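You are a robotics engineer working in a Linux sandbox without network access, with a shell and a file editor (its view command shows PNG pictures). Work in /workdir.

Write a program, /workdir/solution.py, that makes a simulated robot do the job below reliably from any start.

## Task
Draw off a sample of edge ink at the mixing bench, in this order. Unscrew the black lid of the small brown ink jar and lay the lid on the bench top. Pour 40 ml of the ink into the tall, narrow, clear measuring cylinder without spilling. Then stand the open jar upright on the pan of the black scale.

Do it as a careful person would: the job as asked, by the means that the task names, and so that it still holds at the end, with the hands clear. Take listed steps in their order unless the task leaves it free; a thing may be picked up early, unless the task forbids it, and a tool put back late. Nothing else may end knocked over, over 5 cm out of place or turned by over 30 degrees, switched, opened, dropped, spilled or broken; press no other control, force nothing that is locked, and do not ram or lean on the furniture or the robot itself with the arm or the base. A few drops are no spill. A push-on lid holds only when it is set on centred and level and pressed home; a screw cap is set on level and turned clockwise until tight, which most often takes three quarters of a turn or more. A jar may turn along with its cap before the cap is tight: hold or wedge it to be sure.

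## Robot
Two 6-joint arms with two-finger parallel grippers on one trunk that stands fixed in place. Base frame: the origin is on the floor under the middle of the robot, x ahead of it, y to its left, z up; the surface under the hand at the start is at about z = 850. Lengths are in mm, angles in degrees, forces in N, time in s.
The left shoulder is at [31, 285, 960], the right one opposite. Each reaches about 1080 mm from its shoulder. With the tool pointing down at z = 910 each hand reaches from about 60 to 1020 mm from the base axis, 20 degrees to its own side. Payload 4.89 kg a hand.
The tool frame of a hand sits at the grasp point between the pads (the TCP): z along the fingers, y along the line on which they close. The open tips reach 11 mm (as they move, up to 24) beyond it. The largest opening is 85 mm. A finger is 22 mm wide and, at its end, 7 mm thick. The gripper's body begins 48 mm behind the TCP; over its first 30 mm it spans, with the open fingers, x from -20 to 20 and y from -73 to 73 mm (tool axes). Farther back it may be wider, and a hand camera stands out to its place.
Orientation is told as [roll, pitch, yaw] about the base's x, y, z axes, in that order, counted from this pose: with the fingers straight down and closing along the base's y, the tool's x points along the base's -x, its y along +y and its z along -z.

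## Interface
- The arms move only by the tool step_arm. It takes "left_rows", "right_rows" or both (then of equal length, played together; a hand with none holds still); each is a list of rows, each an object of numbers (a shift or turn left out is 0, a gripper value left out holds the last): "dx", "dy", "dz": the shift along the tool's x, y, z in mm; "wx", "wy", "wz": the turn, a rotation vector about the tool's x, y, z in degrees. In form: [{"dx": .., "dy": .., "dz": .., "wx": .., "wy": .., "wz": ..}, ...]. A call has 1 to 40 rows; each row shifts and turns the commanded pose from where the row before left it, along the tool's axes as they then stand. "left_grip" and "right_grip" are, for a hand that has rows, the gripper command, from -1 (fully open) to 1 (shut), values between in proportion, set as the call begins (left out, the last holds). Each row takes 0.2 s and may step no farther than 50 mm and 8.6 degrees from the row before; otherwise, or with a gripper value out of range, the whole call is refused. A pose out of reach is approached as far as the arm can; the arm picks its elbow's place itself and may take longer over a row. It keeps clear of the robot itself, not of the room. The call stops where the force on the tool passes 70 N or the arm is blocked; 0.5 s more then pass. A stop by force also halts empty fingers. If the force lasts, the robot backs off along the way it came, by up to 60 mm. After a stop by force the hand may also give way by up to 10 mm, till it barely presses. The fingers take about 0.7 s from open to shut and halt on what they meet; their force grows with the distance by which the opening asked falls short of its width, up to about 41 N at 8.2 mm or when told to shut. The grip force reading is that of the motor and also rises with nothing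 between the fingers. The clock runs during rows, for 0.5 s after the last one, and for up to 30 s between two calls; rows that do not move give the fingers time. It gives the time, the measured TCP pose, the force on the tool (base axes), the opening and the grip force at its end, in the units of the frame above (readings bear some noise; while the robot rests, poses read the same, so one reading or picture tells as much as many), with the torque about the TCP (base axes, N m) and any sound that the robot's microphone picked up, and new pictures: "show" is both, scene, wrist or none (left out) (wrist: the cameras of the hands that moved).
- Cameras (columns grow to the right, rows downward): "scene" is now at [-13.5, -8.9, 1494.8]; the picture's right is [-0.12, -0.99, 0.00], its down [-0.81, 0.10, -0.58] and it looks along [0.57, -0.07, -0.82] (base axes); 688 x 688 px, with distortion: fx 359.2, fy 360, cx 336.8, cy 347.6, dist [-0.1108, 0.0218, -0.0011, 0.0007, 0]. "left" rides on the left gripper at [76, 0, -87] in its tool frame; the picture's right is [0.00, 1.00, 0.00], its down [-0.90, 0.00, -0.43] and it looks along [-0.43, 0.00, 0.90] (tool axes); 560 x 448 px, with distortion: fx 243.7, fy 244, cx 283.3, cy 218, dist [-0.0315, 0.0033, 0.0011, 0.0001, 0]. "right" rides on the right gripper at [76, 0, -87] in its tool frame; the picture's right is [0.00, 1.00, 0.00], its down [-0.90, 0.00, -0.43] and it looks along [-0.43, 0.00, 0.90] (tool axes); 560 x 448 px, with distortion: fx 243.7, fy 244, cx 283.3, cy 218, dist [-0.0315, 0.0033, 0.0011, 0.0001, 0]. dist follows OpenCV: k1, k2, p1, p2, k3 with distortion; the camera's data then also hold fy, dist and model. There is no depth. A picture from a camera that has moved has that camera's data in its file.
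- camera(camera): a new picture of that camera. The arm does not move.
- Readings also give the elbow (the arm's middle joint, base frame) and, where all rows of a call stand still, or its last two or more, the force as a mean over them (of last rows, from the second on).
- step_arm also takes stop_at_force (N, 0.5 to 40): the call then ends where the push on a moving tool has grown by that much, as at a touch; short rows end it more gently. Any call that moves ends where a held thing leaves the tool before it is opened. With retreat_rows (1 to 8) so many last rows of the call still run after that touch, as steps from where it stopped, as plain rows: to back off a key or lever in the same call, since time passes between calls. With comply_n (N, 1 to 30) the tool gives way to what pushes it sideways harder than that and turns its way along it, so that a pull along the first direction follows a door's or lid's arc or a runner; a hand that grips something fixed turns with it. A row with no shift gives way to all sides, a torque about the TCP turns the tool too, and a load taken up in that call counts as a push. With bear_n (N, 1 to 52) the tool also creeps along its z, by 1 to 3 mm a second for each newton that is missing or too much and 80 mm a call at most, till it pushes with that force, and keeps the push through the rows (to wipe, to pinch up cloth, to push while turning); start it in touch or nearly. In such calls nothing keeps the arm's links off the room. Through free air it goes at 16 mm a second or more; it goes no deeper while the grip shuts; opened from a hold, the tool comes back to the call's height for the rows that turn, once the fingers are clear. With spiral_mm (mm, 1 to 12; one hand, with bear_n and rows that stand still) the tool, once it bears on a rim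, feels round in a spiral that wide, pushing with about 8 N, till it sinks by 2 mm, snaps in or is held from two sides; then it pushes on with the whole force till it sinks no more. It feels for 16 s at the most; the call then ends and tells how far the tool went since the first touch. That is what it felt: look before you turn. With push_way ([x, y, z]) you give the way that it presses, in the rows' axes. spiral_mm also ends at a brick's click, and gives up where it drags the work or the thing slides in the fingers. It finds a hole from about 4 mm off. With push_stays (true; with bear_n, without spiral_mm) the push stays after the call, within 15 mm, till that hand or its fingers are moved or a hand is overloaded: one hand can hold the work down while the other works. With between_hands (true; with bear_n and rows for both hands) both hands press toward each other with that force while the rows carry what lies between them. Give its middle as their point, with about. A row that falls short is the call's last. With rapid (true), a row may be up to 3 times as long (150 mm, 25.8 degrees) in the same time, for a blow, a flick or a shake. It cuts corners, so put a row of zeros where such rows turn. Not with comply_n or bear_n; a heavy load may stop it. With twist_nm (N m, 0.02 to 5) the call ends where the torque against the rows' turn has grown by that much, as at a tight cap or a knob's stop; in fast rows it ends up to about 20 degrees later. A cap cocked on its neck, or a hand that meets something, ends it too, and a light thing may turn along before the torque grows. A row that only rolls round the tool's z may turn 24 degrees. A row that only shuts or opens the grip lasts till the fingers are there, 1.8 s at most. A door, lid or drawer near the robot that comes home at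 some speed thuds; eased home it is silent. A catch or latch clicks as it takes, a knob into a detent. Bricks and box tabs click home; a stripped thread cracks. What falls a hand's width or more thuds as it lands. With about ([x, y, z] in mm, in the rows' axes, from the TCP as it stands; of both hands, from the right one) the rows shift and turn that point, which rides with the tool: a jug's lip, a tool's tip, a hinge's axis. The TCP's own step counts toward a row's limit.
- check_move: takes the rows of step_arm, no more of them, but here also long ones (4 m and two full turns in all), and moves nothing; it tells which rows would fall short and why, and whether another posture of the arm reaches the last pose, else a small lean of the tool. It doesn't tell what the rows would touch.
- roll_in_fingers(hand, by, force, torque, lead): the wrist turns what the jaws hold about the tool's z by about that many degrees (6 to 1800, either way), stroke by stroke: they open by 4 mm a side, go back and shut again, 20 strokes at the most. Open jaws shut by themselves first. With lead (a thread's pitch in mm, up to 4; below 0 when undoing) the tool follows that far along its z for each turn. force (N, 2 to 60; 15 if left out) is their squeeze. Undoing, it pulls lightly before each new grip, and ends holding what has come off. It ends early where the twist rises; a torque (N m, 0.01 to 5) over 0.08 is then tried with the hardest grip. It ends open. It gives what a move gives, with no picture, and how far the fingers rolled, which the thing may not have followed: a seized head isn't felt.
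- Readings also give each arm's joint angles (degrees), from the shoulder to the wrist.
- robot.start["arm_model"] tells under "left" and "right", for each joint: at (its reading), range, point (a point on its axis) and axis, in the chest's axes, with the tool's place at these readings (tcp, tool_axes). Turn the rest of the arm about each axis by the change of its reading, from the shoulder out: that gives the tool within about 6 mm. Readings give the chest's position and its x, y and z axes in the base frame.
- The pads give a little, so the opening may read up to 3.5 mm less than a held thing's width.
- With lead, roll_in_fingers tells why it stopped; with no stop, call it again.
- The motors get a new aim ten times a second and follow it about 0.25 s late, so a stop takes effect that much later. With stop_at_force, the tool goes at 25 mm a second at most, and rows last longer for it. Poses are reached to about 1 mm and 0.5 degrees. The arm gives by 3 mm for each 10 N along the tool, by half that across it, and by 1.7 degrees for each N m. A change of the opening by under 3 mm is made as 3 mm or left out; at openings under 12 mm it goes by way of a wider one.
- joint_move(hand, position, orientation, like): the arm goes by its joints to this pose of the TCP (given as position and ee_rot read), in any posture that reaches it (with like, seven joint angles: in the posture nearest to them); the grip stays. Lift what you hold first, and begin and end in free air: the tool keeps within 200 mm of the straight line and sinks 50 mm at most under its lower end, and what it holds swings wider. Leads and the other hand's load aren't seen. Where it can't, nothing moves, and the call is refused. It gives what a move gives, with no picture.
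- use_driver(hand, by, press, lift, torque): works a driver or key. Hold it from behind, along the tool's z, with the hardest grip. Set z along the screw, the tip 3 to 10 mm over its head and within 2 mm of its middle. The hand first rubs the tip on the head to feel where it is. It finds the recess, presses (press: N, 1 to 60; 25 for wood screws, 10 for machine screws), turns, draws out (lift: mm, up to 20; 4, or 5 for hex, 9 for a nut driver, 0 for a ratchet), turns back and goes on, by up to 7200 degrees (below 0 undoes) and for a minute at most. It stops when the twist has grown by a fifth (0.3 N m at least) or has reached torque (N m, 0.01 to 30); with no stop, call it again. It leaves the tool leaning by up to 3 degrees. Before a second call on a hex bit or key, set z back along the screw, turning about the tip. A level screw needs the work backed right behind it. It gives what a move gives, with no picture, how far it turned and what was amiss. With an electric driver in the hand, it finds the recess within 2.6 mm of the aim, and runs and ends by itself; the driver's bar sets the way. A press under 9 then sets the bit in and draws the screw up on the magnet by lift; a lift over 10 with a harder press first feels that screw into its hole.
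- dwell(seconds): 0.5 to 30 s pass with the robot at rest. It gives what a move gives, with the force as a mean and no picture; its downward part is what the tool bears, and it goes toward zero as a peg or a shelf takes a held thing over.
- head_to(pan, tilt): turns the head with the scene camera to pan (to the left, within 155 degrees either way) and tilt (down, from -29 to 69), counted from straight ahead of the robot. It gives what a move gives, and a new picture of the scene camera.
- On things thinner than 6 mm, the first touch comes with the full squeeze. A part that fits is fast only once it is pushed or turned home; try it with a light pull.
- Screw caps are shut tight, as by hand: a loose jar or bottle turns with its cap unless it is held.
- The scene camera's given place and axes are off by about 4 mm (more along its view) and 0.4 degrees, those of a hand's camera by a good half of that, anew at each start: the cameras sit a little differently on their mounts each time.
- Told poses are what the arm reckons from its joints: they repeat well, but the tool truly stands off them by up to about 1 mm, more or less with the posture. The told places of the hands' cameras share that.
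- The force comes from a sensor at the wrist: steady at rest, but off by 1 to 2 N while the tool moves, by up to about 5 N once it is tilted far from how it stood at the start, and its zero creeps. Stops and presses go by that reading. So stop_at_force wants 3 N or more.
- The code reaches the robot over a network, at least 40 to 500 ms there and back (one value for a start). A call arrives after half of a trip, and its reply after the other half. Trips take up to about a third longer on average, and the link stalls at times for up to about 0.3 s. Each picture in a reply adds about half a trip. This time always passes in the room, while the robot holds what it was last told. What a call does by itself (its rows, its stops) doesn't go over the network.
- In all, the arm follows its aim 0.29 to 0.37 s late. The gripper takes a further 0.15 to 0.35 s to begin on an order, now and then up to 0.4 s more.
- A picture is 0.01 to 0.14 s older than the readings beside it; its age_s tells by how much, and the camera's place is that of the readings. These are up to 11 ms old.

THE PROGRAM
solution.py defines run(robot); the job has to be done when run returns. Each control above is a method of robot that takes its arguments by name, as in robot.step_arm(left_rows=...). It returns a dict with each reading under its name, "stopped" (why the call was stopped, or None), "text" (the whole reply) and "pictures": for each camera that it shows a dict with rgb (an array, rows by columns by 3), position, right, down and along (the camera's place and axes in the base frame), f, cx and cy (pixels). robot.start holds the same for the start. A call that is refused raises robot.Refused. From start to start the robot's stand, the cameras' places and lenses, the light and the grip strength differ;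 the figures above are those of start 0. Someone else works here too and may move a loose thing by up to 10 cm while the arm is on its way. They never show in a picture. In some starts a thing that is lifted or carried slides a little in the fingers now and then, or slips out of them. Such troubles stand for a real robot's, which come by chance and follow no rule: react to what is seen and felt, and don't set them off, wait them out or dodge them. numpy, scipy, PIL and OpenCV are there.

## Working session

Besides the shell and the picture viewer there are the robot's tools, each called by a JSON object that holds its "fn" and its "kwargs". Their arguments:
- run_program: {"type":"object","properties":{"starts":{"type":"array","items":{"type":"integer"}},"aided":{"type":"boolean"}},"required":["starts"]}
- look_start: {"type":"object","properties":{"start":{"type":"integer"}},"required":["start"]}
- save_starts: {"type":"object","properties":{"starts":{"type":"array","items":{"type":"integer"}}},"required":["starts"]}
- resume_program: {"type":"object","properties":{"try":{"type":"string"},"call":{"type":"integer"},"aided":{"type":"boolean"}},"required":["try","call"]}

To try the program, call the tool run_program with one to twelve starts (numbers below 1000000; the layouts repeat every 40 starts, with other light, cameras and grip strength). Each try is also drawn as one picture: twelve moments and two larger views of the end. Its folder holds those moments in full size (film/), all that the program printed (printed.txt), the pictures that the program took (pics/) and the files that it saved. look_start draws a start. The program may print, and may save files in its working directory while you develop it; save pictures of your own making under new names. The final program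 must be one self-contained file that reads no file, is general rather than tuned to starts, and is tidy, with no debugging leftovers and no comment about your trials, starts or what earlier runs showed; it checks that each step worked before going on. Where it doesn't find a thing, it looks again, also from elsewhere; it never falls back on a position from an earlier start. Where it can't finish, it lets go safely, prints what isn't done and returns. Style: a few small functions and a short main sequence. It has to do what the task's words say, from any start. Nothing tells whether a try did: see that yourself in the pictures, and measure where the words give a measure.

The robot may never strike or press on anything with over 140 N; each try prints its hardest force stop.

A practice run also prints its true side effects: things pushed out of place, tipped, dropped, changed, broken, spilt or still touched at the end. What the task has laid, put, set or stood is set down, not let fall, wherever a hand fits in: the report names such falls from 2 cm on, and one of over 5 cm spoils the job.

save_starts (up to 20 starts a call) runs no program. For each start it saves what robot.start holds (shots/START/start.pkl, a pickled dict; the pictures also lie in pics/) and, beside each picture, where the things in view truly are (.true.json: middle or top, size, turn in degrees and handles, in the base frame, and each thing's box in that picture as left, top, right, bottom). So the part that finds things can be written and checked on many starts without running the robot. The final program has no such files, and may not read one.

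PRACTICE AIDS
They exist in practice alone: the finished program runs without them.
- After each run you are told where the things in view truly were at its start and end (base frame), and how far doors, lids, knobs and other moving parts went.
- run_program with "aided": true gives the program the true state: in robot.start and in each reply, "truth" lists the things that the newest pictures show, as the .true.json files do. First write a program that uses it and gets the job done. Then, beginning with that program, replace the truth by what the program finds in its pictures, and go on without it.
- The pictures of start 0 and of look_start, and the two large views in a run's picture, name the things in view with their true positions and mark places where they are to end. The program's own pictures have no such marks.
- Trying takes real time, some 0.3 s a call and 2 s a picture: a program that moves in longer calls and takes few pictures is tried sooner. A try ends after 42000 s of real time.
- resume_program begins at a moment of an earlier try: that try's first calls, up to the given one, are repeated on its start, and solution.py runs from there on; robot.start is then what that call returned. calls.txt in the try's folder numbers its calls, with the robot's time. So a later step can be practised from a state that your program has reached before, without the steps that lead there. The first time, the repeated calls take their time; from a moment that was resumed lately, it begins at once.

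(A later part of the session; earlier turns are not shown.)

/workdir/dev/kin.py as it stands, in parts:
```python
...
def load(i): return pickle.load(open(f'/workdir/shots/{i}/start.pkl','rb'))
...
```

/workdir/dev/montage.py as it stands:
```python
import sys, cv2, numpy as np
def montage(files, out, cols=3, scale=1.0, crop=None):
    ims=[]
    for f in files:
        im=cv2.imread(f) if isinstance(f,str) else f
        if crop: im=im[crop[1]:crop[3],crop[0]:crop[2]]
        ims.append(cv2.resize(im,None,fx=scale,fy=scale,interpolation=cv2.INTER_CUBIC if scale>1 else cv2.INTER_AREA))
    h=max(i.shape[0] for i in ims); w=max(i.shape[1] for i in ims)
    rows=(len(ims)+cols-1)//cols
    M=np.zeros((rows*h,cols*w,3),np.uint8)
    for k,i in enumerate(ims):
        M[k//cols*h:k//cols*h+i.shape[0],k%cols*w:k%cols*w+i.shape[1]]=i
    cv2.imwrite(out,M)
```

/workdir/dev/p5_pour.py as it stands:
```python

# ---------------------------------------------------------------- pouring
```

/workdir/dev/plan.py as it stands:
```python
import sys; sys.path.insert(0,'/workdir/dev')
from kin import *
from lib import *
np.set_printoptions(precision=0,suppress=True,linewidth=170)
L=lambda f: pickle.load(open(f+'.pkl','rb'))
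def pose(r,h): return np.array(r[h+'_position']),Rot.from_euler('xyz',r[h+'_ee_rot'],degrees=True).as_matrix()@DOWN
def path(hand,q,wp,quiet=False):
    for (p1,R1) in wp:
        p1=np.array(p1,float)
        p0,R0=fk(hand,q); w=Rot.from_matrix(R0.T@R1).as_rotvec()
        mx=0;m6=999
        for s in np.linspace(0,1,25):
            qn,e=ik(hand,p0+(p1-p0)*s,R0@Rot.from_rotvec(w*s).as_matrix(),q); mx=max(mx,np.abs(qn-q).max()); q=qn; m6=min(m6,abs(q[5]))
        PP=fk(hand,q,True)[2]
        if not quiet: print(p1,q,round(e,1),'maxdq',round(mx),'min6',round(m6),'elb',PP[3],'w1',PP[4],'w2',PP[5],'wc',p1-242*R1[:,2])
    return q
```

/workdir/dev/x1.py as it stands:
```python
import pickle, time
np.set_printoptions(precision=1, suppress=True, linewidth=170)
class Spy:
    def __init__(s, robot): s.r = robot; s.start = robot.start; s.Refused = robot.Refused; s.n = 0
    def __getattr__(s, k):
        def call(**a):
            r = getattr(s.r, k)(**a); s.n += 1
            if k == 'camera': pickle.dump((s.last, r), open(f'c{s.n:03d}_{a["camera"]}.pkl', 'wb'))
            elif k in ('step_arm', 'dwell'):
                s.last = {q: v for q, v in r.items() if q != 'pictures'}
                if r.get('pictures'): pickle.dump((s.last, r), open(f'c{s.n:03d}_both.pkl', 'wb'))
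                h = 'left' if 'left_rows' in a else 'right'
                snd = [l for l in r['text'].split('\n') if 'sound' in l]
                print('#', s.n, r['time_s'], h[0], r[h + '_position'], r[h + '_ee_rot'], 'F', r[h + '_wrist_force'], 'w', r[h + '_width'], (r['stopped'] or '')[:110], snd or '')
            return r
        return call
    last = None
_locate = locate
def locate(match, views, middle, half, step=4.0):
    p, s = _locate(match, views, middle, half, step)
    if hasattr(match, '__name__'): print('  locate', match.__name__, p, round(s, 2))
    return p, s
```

{"fn": "run_program", "kwargs": {"starts": [1,2,3]}}

```text
start 1: the program crashed; ended at 14 s after 5 calls; force stops 0; side effects: none; picture: runs/009_start1/film.png
truly, at the start (base frame, mm): edge ink jar middle [270.0, 230.0, 887.0], turned -90.0 degrees; measuring cylinder middle [330.0, 30.0, 975.0], turned 90.0 degrees; mixing scale pan top [740.0, -118.0, 868.0], turned 180.0 degrees; cement can middle [500.0, -100.0, 915.0], turned -90.0 degrees; edge ink jar lid middle [270.0, 230.0, 921.0], turned -90.0 degrees
truly, at the end (base frame, mm): edge ink jar middle [270.0, 230.0, 887.0], turned -90.0 degrees; measuring cylinder middle [330.0, 30.0, 975.0], turned 90.0 degrees; mixing scale pan top [740.0, -118.0, 868.0], turned 180.0 degrees; edge ink jar lid middle [270.0, 230.0, 921.0], turned -90.0 degrees; latex beaker middle [450.0, 130.0, 915.0], turned -90.0 degrees
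  locate match_lid [268.3 226.  928. ] 0.67
  locate match_cylinder [329.3  30.3 856. ] 0.58
free (array([ 419.3, -213.7,  850. ]), np.float64(89.44271909999159))
free (array([ 419.3, -215.7,  850. ]), np.float64(94.53041838477179))
free (array([ 419.3, -259.7,  850. ]), np.float64(52.839379254491625))
# 1 7.2 l [316.6, 309.7, 1019.6] [0.1, 74.2, 60.2] F [1.4, 7.6, -0.7] w 85.2  
# 2 10.8 r [268.3, 226.1, 1155.4] [-0.2, 0.1, 59.9] F [0.4, 0.3, 0.3] w 85.2  
  locate match_lid [272.  226.7 928. ] 0.91
# 4 12.7 l [317.3, 309.6, 987.6] [0.1, 74.2, 60.1] F [1.4, 7.5, -0.5] w 85.2  
# 5 13.8 l [318.3, 311.7, 989.9] [0.1, 74.1, 60.1] F [1.4, 7.9, -1.0] w 85.2  
Traceback (most recent call last):
  File "solution.py", line 391, in run
    jar = take_jar(rig, jar)
  File "solution.py", line 302, in take_jar
    back_off(rig)
    ~~~~~~~~^^^^^
  File "solution.py", line 309, in back_off
    rig.go("left", position - 70 * axes[:, 2], speed=80)
    ~~~~~~^^^^^^^^^^^^^^^^^^^^^^^^^^^^^^^^^^^^^^^^^^^^^^
  File "solution.py", line 243, in go
    raise Failed(f"the {hand} hand did not get through: {self.now['stopped'] or 'out of reach'}")
<run_path>.Failed: the left hand did not get through: out of reach

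start 2: the program crashed; ended at 94 s after 50 calls; force stops 0; side effects: edge ink jar was let fall 5 cm into its place; picture: runs/009_start2/film.png
truly, at the start (base frame, mm): edge ink jar middle [270.0, 180.0, 887.0], turned -90.0 degrees; measuring cylinder middle [330.0, -20.0, 975.0], turned 90.0 degrees; mixing scale pan top [740.0, -168.0, 868.0], turned 180.0 degrees; edge ink jar lid middle [270.0, 180.0, 921.0], turned -90.0 degrees; cement can middle [500.0, -150.0, 915.0], turned -90.0 degrees; latex beaker middle [450.0, 80.0, 915.0], turned -90.0 degrees
truly, at the end (base frame, mm): edge ink jar middle [277.0, 189.0, 887.0], turned -94.0 degrees; measuring cylinder middle [330.0, -20.0, 975.0], turned 90.0 degrees; mixing scale pan top [740.0, -168.0, 868.0], turned 180.0 degrees; latex beaker middle [450.0, 80.0, 915.0], turned -90.0 degrees; cement can middle [500.0, -150.0, 915.0], turned -90.0 degrees; mixing cup middle [400.0, -400.0, 895.0], turned -90.0 degrees; edge ink jar lid middle [422.0, -264.0, 857.0], turned 169.0 degrees
truly, parts that move: mixing scale tare button slides from 0 (shut) to 2 (open) mm: -0 at the start, -0 to -0 on the way, -0 at the end
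9.4, 936.1] [-0.2, 0.0, 20.4] F [0.2, -0.5, -0.6] w 85.2  
# 32 57.5 r [271.2, 178.1, 933.7] [0.3, -0.1, 20.0] F [0.4, 0.0, -0.4] w 85.2  
# 33 59.6 r [271.2, 178.2, 934.0] [0.5, -0.1, 20.0] F [0.3, 0.3, 0.4] w 70.4  
# 34 61.9 r [271.5, 178.5, 934.6] [0.3, -0.3, 99.9] F [0.4, -0.1, -0.1] w 70.4  
# 35 63.2 r [271.3, 178.3, 938.0] [0.3, -0.3, 99.8] F [0.9, -0.1, -0.7] w 70.4  
# 36 65.7 r [271.3, 178.8, 953.9] [0.3, -0.2, 99.8] F [1.1, 0.1, -0.7] w 70.4  
# 37 67.8 r [271.2, 179.1, 1154.5] [0.3, -0.2, 99.8] F [0.6, 0.0, -0.5] w 70.4  
# 38 71.7 r [420.8, -264.1, 1154.0] [0.3, -0.2, 40.1] F [0.1, 0.1, -0.6] w 70.4  
# 39 75.8 r [421.8, -263.8, 891.5] [0.1, -0.4, 40.1] F [0.4, 0.1, -0.1] w 70.4  
# 40 79.5 r [422.0, -263.7, 866.8] [0.1, -0.4, 40.1] F [0.4, 0.4, 0.5] w 70.4 stopped in row 16 (right hand): the force on the tool changed by as much as was asked; the commanded pose now  
# 41 80.8 r [422.0, -263.8, 866.8] [0.1, -0.4, 40.1] F [0.1, -0.1, -0.1] w 85.2  
# 42 83.5 r [422.8, -263.0, 1154.9] [0.1, -0.4, 40.1] F [0.4, -0.4, -0.4] w 85.2  
  locate match_lid [ 422.7 -265.3  864. ] 0.89
held [ 35.2   1.3 -10.   16.7] 0.8964176177978516
# 45 86.4 r [391.3, -81.0, 1214.6] [-0.3, 0.1, 0.0] F [0.4, 0.3, -0.7] w 85.2  
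  locate match_cylinder [331. -20. 856.] 0.45
# 47 88.1 r [331.0, -20.5, 1274.4] [-0.3, 0.0, 0.1] F [0.2, -0.8, -0.3] w 85.2  
  locate match_cylinder [330.3 -19.7 856. ] 0.49
# 49 91.4 r [529.6, -320.7, 1254.0] [0.2, 0.2, 0.1] F [-0.2, 0.4, -0.3] w 85.2  
# 50 94.1 l [270.6, 178.8, 993.3] [0.3, 73.9, 60.3] F [-0.6, 0.2, 1.4] w 4.0 stopped in row 10 (left hand): the held thing left the tool; the commanded pose is now the measured one 
Traceback (most recent call last):
  File "solution.py", line 402, in run
    rig.rise('left', 1100, speed=60)
    ~~~~~~~~^^^^^^^^^^^^^^^^^^^^^^^^
  File "solution.py", line 246, in rise
    self.go(hand, at_height(self.pose(hand)[0], z), **options)
    ~~~~~~~^^^^^^^^^^^^^^^^^^^^^^^^^^^^^^^^^^^^^^^^^^^^^^^^^^^
  File "solution.py", line 243, in go
    raise Failed(f"the {hand} hand did not get through: {self.now['stopped'] or 'out of reach'}")
<run_path>.Failed: the left hand did not get through: stopped in row 10 (left hand): the held thing left the tool; the commanded pose is now the measured one

start 3: the program crashed; ended at 106 s after 52 calls; force stops 0; side effects: ink jar is still touched; picture: runs/009_start3/film.png
truly, at the start (base frame, mm): edge ink jar middle [320.0, 180.0, 887.0], turned -90.0 degrees; measuring cylinder middle [380.0, -20.0, 975.0], turned 90.0 degrees; mixing scale pan top [790.0, -168.0, 868.0], turned 180.0 degrees; edge ink jar lid middle [320.0, 180.0, 921.0], turned -90.0 degrees; cement can middle [550.0, -150.0, 915.0], turned -90.0 degrees
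truly, at the end (base frame, mm): edge ink jar middle [423.0, 62.0, 1101.0], turned -94.0 degrees; measuring cylinder middle [380.0, -20.0, 975.0], turned 90.0 degrees; mixing scale pan top [790.0, -168.0, 868.0], turned 180.0 degrees; latex beaker middle [500.0, 80.0, 915.0], turned -90.0 degrees; cement can middle [550.0, -150.0, 915.0], turned -90.0 degrees; mixing cup middle [450.0, -400.0, 895.0], turned -90.0 degrees; edge ink jar lid middle [471.0, -260.0, 857.0], turned 169.0 degrees; mixing scale tare button middle [735.0, -64.0, 869.0], slid to -0.0 (shut 0.0, open 2.0); mixing scale middle [790.0, -150.0, 859.0], turned 180.0 degrees; hardener dispenser pump middle [730.0, -700.0, 1045.0], slid to -0.0 (shut 0.0, open 13.0)
truly, parts that move: mixing scale tare button slides from 0 (shut) to 2 (open) mm: -0 at the start, -0 to -0 on the way, -0 at the end; hardener dispenser pump slides from 0 (shut) to 13 (open) mm: -0 at the start, -0 to -0 on the way, -0 at the end
, 20.1] F [-1.1, -0.3, 0.9] w 71.0  
# 35 66.6 r [318.0, 180.0, 934.5] [-0.1, 0.0, 99.8] F [-0.7, -0.7, 1.0] w 71.0  
# 36 68.0 r [317.9, 180.0, 937.8] [-0.1, 0.0, 99.8] F [0.5, -0.7, 0.2] w 71.0  
# 37 70.6 r [318.0, 180.1, 954.8] [-0.1, 0.0, 99.8] F [-0.1, -0.6, 0.4] w 71.0  
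# 38 72.8 r [318.3, 180.4, 1155.2] [-0.1, 0.0, 99.8] F [-0.3, -0.7, 0.6] w 70.6  
# 39 76.8 r [470.3, -261.1, 1155.6] [0.1, 0.0, 40.0] F [0.3, 0.0, 0.9] w 70.6  
# 40 81.0 r [468.9, -261.4, 892.5] [0.1, 0.0, 40.1] F [0.2, -0.3, 0.8] w 70.6  
# 41 84.7 r [469.3, -261.2, 867.0] [0.0, 0.0, 40.0] F [0.1, -0.7, 1.9] w 70.6 stopped in row 15 (right hand): the force on the tool changed by as much as was asked; the commanded pose now  
# 42 86.2 r [469.3, -261.2, 867.0] [0.0, 0.0, 40.1] F [-0.3, -0.8, 1.4] w 84.6  
# 43 89.0 r [469.2, -261.0, 1155.2] [0.0, 0.0, 40.1] F [-0.2, -0.8, 0.7] w 84.6  
  locate match_lid [ 468.  -260.3  864. ] 0.87
held [ 36.2  -0.2 -13.4  16.7] 0.9317491054534912
# 46 92.1 r [437.3, -79.0, 1214.3] [-0.3, 0.0, 0.1] F [0.1, -1.3, 1.1] w 84.6  
  locate match_cylinder [376.3 -18.  856. ] 0.47
# 48 95.1 r [576.5, -318.8, 1255.1] [0.2, 0.0, -0.3] F [-0.3, -0.7, 0.5] w 84.6  
# 49 99.5 l [316.3, 177.6, 1100.3] [0.1, 74.0, 60.0] F [3.3, -0.4, -0.5] w 62.4  
# 50 103.2 l [421.5, 59.6, 1099.5] [0.1, 73.9, 60.0] F [2.7, 0.0, 0.0] w 62.0  
held (array([ 34.7,  -0.1, -15.3,  18.7]), np.float64(1.014370322227478))
# 52 105.8 r [618.0, -301.4, 1215.1] [-0.1, 0.4, -13.1] F [0.4, -0.5, 1.1] w 84.6 stopped in row 5 (right hand): the arm was blocked (hand on something outside); the commanded pose is now the  
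Traceback (most recent call last):
  File "solution.py", line 406, in run
    hover(rig, cyl + (330, -260, 0), -120 - 90, CLEAR)
    ~~~~~^^^^^^^^^^^^^^^^^^^^^^^^^^^^^^^^^^^^^^^^^^^^^
  File "solution.py", line 261, in hover
    rig.go("right", at_height(target, z), tool_axes(azimuth, 90))
    ~~~~~~^^^^^^^^^^^^^^^^^^^^^^^^^^^^^^^^^^^^^^^^^^^^^^^^^^^^^^^
  File "solution.py", line 243, in go
    raise Failed(f"the {hand} hand did not get through: {self.now['stopped'] or 'out of reach'}")
<run_path>.Failed: the right hand did not get through: stopped in row 5 (right hand): the arm was blocked (hand on something outside); the commanded pose is now the measured one
```

```bash
cd /workdir; for d in $(ls -d runs/* | tail -3); do echo $d; ls -l --time-style=full-iso $d/*.pkl | awk '{print substr($7,1,8)}' | sort | sed -n '1p;$p' | tr '\n' ' '; echo; grep -v "^#" $d/printed.txt | cut -c1-150; done
```

```text
runs/009_start1
07:18:59 07:18:59 
  locate match_lid [268.3 226.  928. ] 0.67
  locate match_cylinder [329.3  30.3 856. ] 0.58
free (array([ 419.3, -213.7,  850. ]), np.float64(89.44271909999159))
free (array([ 419.3, -215.7,  850. ]), np.float64(94.53041838477179))
free (array([ 419.3, -259.7,  850. ]), np.float64(52.839379254491625))
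  locate match_lid [272.  226.7 928. ] 0.91
Traceback (most recent call last):
  File "solution.py", line 391, in run
    jar = take_jar(rig, jar)
  File "solution.py", line 302, in take_jar
    back_off(rig)
    ~~~~~~~~^^^^^
  File "solution.py", line 309, in back_off
    rig.go("left", position - 70 * axes[:, 2], speed=80)
    ~~~~~~^^^^^^^^^^^^^^^^^^^^^^^^^^^^^^^^^^^^^^^^^^^^^^
  File "solution.py", line 243, in go
    raise Failed(f"the {hand} hand did not get through: {self.now['stopped'] or 'out of reach'}")
<run_path>.Failed: the left hand did not get through: out of reach
runs/009_start2
07:19:01 07:24:31 
  locate match_lid [271.  178.3 928. ] 0.77
  locate match_cylinder [330.7 -20.3 856. ] 0.6
free (array([ 420.7, -268.3,  850. ]), np.float64(93.91485505499116))
free (array([ 420.7, -264.3,  850. ]), np.float64(94.76286192385707))
free (array([ 308.7, -314.3,  850. ]), np.float64(82.09750300709517))
  locate match_lid [271.7 179.  928. ] 0.92
  locate match_lid [271.7 179.  928. ] 0.91
  locate match_lid [271.7 179.  928. ] 0.9
  locate match_cylinder [330.7 -21.3 856. ] 0.65
  locate match_lid [ 422.7 -265.3  864. ] 0.89
held [ 35.2   1.3 -10.   16.7] 0.8964176177978516
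  locate match_cylinder [331. -20. 856.] 0.45
  locate match_cylinder [330.3 -19.7 856. ] 0.49
Traceback (most recent call last):
  File "solution.py", line 402, in run
    rig.rise('left', 1100, speed=60)
    ~~~~~~~~^^^^^^^^^^^^^^^^^^^^^^^^
  File "solution.py", line 246, in rise
    self.go(hand, at_height(self.pose(hand)[0], z), **options)
    ~~~~~~~^^^^^^^^^^^^^^^^^^^^^^^^^^^^^^^^^^^^^^^^^^^^^^^^^^^
  File "solution.py", line 243, in go
    raise Failed(f"the {hand} hand did not get through: {self.now['stopped'] or 'out of reach'}")
<run_path>.Failed: the left hand did not get through: stopped in row 10 (left hand): the held thing left the tool; the commanded pose is now the measu
runs/009_start3
07:18:58 07:24:59 
  locate match_lid [316.7 178.7 928. ] 0.82
  locate match_cylinder [378.7 -17.3 856. ] 0.61
free (array([ 468.7, -263.3,  850. ]), np.float64(89.44271909999159))
free (array([ 468.7, -261.3,  850. ]), np.float64(94.33981132056604))
free (array([ 356.7, -287.3,  850. ]), np.float64(56.142675390472796))
  locate match_lid [316.7 178.7 928. ] 0.9
  locate match_lid [316.7 178.7 928. ] 0.89
  locate match_lid [316.7 178.7 928. ] 0.87
  locate match_cylinder [377.7 -19.  856. ] 0.63
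  locate match_lid [ 468.  -260.3  864. ] 0.87
held [ 36.2  -0.2 -13.4  16.7] 0.9317491054534912
  locate match_cylinder [376.3 -18.  856. ] 0.47
held (array([ 34.7,  -0.1, -15.3,  18.7]), np.float64(1.014370322227478))
Traceback (most recent call last):
  File "solution.py", line 406, in run
    hover(rig, cyl + (330, -260, 0), -120 - 90, CLEAR)
    ~~~~~^^^^^^^^^^^^^^^^^^^^^^^^^^^^^^^^^^^^^^^^^^^^^
  File "solution.py", line 261, in hover
    rig.go("right", at_height(target, z), tool_axes(azimuth, 90))
    ~~~~~~^^^^^^^^^^^^^^^^^^^^^^^^^^^^^^^^^^^^^^^^^^^^^^^^^^^^^^^
  File "solution.py", line 243, in go
    raise Failed(f"the {hand} hand did not get through: {self.now['stopped'] or 'out of reach'}")
<run_path>.Failed: the right hand did not get through: stopped in row 5 (right hand): the arm was blocked (hand on something outside); the commanded p
```

```bash
cd /workdir
python3 - <<'E'
import sys; sys.path.insert(0,'dev')
from plan import *
from montage import *
import glob
last,r=pickle.load(open(sorted(glob.glob('runs/009_start1/c*.pkl'))[-1],'rb')); print(last['text'])
print(sorted(glob.glob('runs/009_start3/film/*')))
E
python3 -c "
import sys,glob; sys.path.insert(0,'dev')
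from montage import *
g=lambda d: sorted(glob.glob(d+'/film/*'))[-1]
montage([g('runs/009_start1'),g('runs/009_start3'),'shots/3/pics/000_scene.png'],'dev/m.png',3,0.8)"
```

```text
time_s: 10.8
left_position: [316.5, 309.6, 1019.7]
left_ee_rot: [0.0, 74.1, 60.1]
left_wrist_force: [1.1, 7.6, -0.9]
left_ft_torque: [-0.35, 0.11, 0.49]
left_width: 85.2
left_grip_force: 0.2
left_joint angles: [-34.2, -0.8, 0.0, 122.1, 48.9, 65.2, 7.6]
left_elbow: [59.1, 410.9, 1384.9]
right_position: [268.3, 226.1, 1155.4]
right_ee_rot: [-0.2, 0.1, 59.9]
right_wrist_force: [0.4, 0.3, 0.3]
right_ft_torque: [-0.04, 0.05, -0.01]
right_width: 85.2
right_grip_force: 0.1
right_joint angles: [60.8, 24.7, 0.0, 57.8, 82.3, 90.2, 1.0]
right_elbow: [140.1, -261.9, 1346.0]
right joints allow a turn about the tool's z of: [170.0, -170.0]
chest position: [0.2, -0.2, 959.8]
chest axes: [[1.0, 0.0, 0.0], [0.0, 1.0, 0.0], [0.0, 0.0, 1.0]]
head pan, tilt: [2.0, 60.2]
['runs/009_start3/film/00_0s.png', 'runs/009_start3/film/01_13s.png', 'runs/009_start3/film/02_19s.png', 'runs/009_start3/film/03_29s.png', 'runs/009_start3/film/04_42s.png', 'runs/009_start3/film/05_47s.png', 'runs/009_start3/film/06_59s.png', 'runs/009_start3/film/07_67s.png', 'runs/009_start3/film/08_81s.png', 'runs/009_start3/film/09_92s.png', 'runs/009_start3/film/10_100s.png', 'runs/009_start3/film/11_106s.png']
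```

View /workdir/dev/m.png

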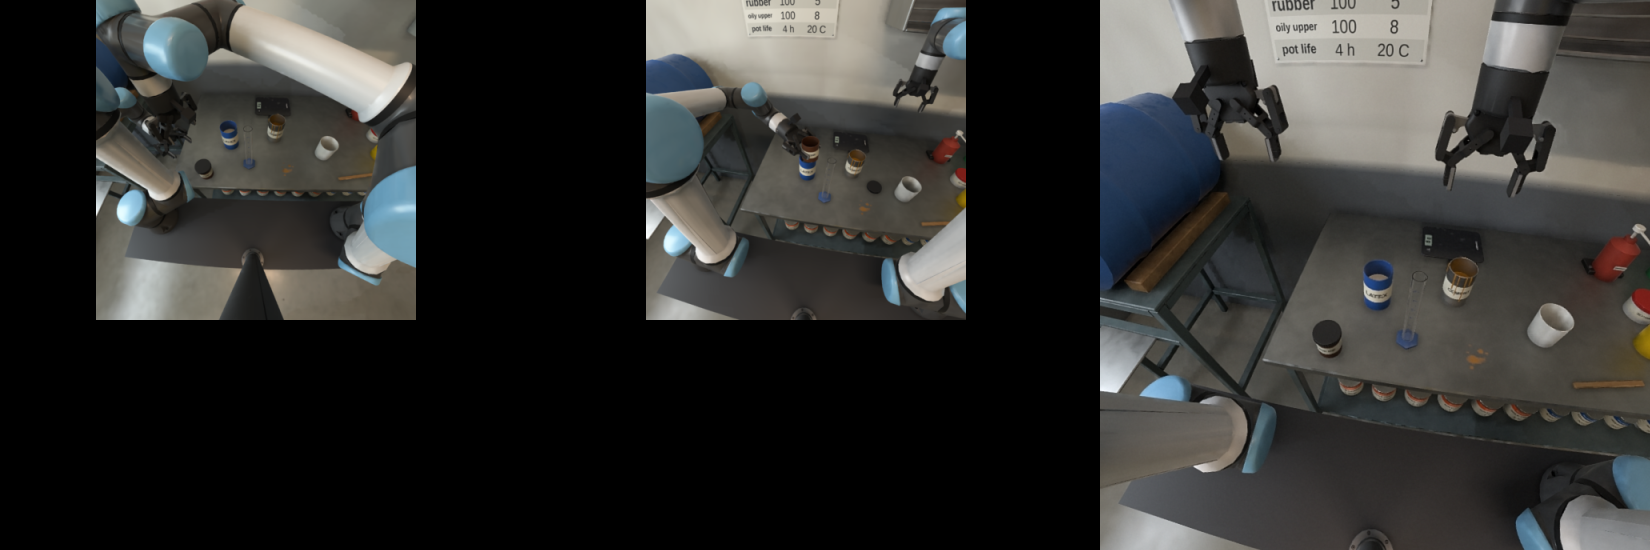

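```bash
cd /workdir && ls dev runs && cat dev/build.sh
```

```text
dev:
build.sh
e1.py
e2.py
e3.py
e4.py
e5.py
kin.py
lib.py
m.png
m2.png
montage.py
p1_head.py
p2_see.py
p3_move.py
p4_steps.py
p5_pour.py
p6_main.py
plan.py
t1.py
t2.py
x1.py
x2.py

runs:
002_start0
003_start0
004_start0
005_start0
006_start0
007_start0
008_start0
009_start1
009_start2
009_start3
#!/bin/bash
cd /workdir; cat dev/p1_head.py dev/p2_see.py dev/p3_move.py dev/p4_steps.py dev/p5_pour.py dev/p6_main.py "$@" > solution.py; python3 -m py_compile solution.py && wc -l solution.py; rm -rf __pycache__; date
```

```bash
cd /workdir && cat dev/p1_head.py dev/p2_see.py
```

```text
"""Open the ink jar, pour 40 ml into the measuring cylinder, stand the jar on the scale.

The left hand holds the jar from the side. The right hand unscrews the lid and
otherwise serves as a camera. Millimetres and degrees, in the base frame.
"""
from functools import partial

import cv2
import numpy as np
from scipy.ndimage import distance_transform_edt, gaussian_filter, map_coordinates
from scipy.optimize import minimize
from scipy.spatial.transform import Rotation

# The bench and the sizes of the things on it.
BENCH = 850.0
WORK_MIDDLE, WORK_HALF = (560.0, 0.0), 420.0
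JAR_RADIUS, JAR_BORE, JAR_HEIGHT = 32.0, 29.8, 75.0
LID_RADIUS, LID_HEIGHT, LID_TOP, THREAD_PITCH = 35.7, 14.0, BENCH + 78.0, 4.0
FOOT_RADIUS, FOOT_TOP, RIM_RADIUS, RIM_TOP = 30.5, BENCH + 6.0, 14.7, BENCH + 250.0
TUBE_BORE, TUBE_FLOOR, MM_PER_ML = 13.5, BENCH + 12.0, 1.74
SCALE_HALF, SCALE_TOP, PAN_SHIFT = (85.0, 110.0), BENCH + 18.0, 18.0

# How the left hand takes the jar, and a height at which a hand clears everything.
GRIP_AZIMUTH, GRIP_DIP, GRIP_HEIGHT = -120.0, 16.0, 35.0
CLEAR = RIM_TOP + 55.0

UP = np.array([0.0, 0.0, 1.0])
FINGERS_DOWN = np.diag([-1.0, 1.0, -1.0])


class Failed(Exception):
    """A step could not be done."""


def heading(azimuth):
    return np.array([np.cos(np.radians(azimuth)), np.sin(np.radians(azimuth)), 0.0])


def at_height(point, z):
    return np.array([point[0], point[1], z], float)


def apart(a, b):
    return float(np.hypot(a[0] - b[0], a[1] - b[1]))


def tool_axes(azimuth, dip):
    """Fingers point along the azimuth, dipped below level, with the camera on top."""
    c, s = np.cos(np.radians(dip)), np.sin(np.radians(dip))
    x, z = s * heading(azimuth) + c * UP, c * heading(azimuth) - s * UP
    return np.column_stack([x, np.cross(z, x), z])


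# ---------------------------------------------------------------- seeing

class View:
    """A picture, read at the places where points of the room show in it."""

    def __init__(self, picture):
        self.picture = picture
        self.place = np.asarray(picture["position"], float)
        self.axes = np.column_stack([picture[k] for k in ("right", "down", "along")])
        rgb = cv2.GaussianBlur(picture["rgb"].astype(np.float32), (0, 0), 0.7)
        red, green, blue = np.moveaxis(np.log(rgb + 8), 2, 0)
        self.layers = {"light": (red + green + blue) / 3, "warm": red - blue}

    def read(self, layer, points):
        """Values of a layer at the points; NaN outside the picture."""
        local = (points - self.place) @ self.axes
        x, y = np.moveaxis(local[..., :2] / np.maximum(local[..., 2:], 1.0), -1, 0)
        k1, k2, p1, p2, k3 = self.picture["dist"]
        r2 = x * x + y * y
        gain = 1 + r2 * (k1 + r2 * (k2 + r2 * k3))
        u = self.picture["f"] * (x * gain + 2 * p1 * x * y + p2 * (r2 + 2 * x * x)) + self.picture["cx"]
        v = self.picture["fy"] * (y * gain + 2 * p2 * x * y + p1 * (r2 + 2 * y * y)) + self.picture["cy"]
        return map_coordinates(self.layers[layer], [v, u], order=1, cval=np.nan)

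    def edge(self, layer, points, gaps, scale):
        """How well, from -1 to 1, the layer rises outward across an outline."""
        rise = self.read(layer, points + gaps) - self.read(layer, points - gaps)
        return np.nan_to_num(np.tanh(rise / scale)).mean(-1)

    def line(self, points, gaps, scale):
        """How well, from -1 to 1, a thin dark line follows an outline."""
        beside = np.minimum(self.read("light", points + gaps), self.read("light", points - gaps))
        return np.nan_to_num(np.tanh((beside - self.read("light", points)) / scale)).mean(-1)


def spokes(count, first=0.0, last=360.0):
    return np.array([heading(a) for a in np.linspace(first, last, count, endpoint=False)])


def grid(middle, half, step):
    offsets = np.arange(-half, half + step / 2, step)
    x, y = np.meshgrid(middle[0] + offsets, middle[1] + offsets, indexing="ij")
    return np.stack([x, y, np.full_like(x, middle[2])], -1)


def locate(match, views, middle, half, step=4.0):
    """Best place for match(view, places, blur) in a level square, and its score."""
    places = grid(middle, half, step).reshape(-1, 1, 3)
    scores = np.mean([match(view, places, step) for view in views], 0)
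    best, score = places[scores.argmax(), 0], scores.max()
    for blur in (step / 2, step / 4):
        places = grid(best, 2 * blur, blur / 3).reshape(-1, 1, 3)
        best = places[np.sum([match(view, places, blur) for view in views], 0).argmax(), 0]
    return best, score


def match_lid(view, places, blur, radius=LID_RADIUS):
    """An evenly dark disc."""
    out = spokes(32)
    mottled = np.nan_to_num(view.read("light", places + 22 * out[::2]).std(-1))
    return view.edge("light", places + radius * out, blur * out, 0.4) - mottled


def match_rim(view, places, blur, first=0.0, last=360.0):
    """The cylinder's rim, a thin dark ring."""
    out = spokes(24, first, last)
    return view.line(places + RIM_RADIUS * out, (blur + 1) * out, 0.3)


def match_cylinder(view, places, blur):
    """A blue foot that is blue all over, with plain bench round it."""
    out = spokes(24)
    mottled = np.nan_to_num(view.read("light", places + 22 * out[::2]).std(-1))
    return view.edge("warm", places + FOOT_RADIUS * out, (blur + 2) * out, 0.5) - mottled / 2


def match_scale(view, places, blur, turn=0.0):
    """A dark rectangle."""
    points, gaps = [], []
    for side in range(4):
        out, along = heading(turn + 90 * side), heading(turn + 90 * side + 90)
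        reach, length = SCALE_HALF[side % 2], SCALE_HALF[1 - side % 2]
        points += [reach * out + t * length * along for t in np.linspace(-0.8, 0.8, 8)]
        gaps += [(blur + 2) * out] * 8
    return view.edge("light", places + np.array(points), np.array(gaps), 0.3)


def locate_pan(views, near, half):
    """Middle of the pan, which lies away from the scale's bright display, and the score."""
    fits = [(*locate(partial(match_scale, turn=turn), views, near, half, 6.0), turn)
            for turn in range(-42, 43, 7)]
    middle, score, turn = max(fits, key=lambda fit: fit[1])
    shift = heading(turn + 90)
    ends = [np.nanmean([view.read("light", grid(middle + side * 88 * shift, 12, 3)) for view in views])
            for side in (-1, 1)]
    return middle + PAN_SHIFT * shift * np.sign(ends[0] - ends[1]), score


def locate_free_spot(view, near, half):
    """The place on the bench that is farthest from any outline, and that distance."""
    step, margin = 2.0, 60
    places = grid(at_height(near, BENCH), half + step * margin, step)
    busy = np.zeros(places.shape[:2], bool)
    for layer in view.layers:
        flat = gaussian_filter(view.read(layer, places), 1.5)
        busy |= ~(np.hypot(*np.gradient(flat)) < 0.04)
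    room = step * distance_transform_edt(~busy)[margin:-margin, margin:-margin]
    return places[margin:-margin, margin:-margin].reshape(-1, 3)[room.argmax()], room.max()


def locate_mouth(view, position, axes, guess):
    """Fit the open jar in the hand: its mouth's middle in tool axes, and the tool's dip to it."""
    def misfit(jar, blur):
        frame = axes @ tool_axes(0, jar[3]).T
        middle, out, far = position + axes @ jar[:3], spokes(48) @ frame.T, spokes(24, -90, 90) @ frame.T
        return -(view.edge("light", middle + JAR_BORE * out, blur * out, 0.4)
                 + 0.7 * view.edge("warm", middle + JAR_RADIUS * far, -blur * far, 0.6))

    def polish(jar):
        for blur in (2.0, 1.0, 0.5):
            simplex = np.vstack([jar, jar + blur * np.eye(4)])
            fit = minimize(misfit, jar, (blur,), "Nelder-Mead",
                           options={"initial_simplex": simplex, "xatol": 0.05, "fatol": 2e-3})
            jar = fit.x
        return jar, -fit.fun

    jar, score = polish(np.array(guess, float))
    if score < 0.8:
        shifts = [np.array([x, 0, z, dip]) for x in range(-24, 13, 3) for z in range(-18, 19, 3)
                  for dip in range(-18, 19, 6)]
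        other = polish(guess + min(shifts, key=lambda shift: misfit(guess + shift, 2.0)))
        jar, score = max((jar, score), other, key=lambda fit: fit[1])
    return jar, score
```

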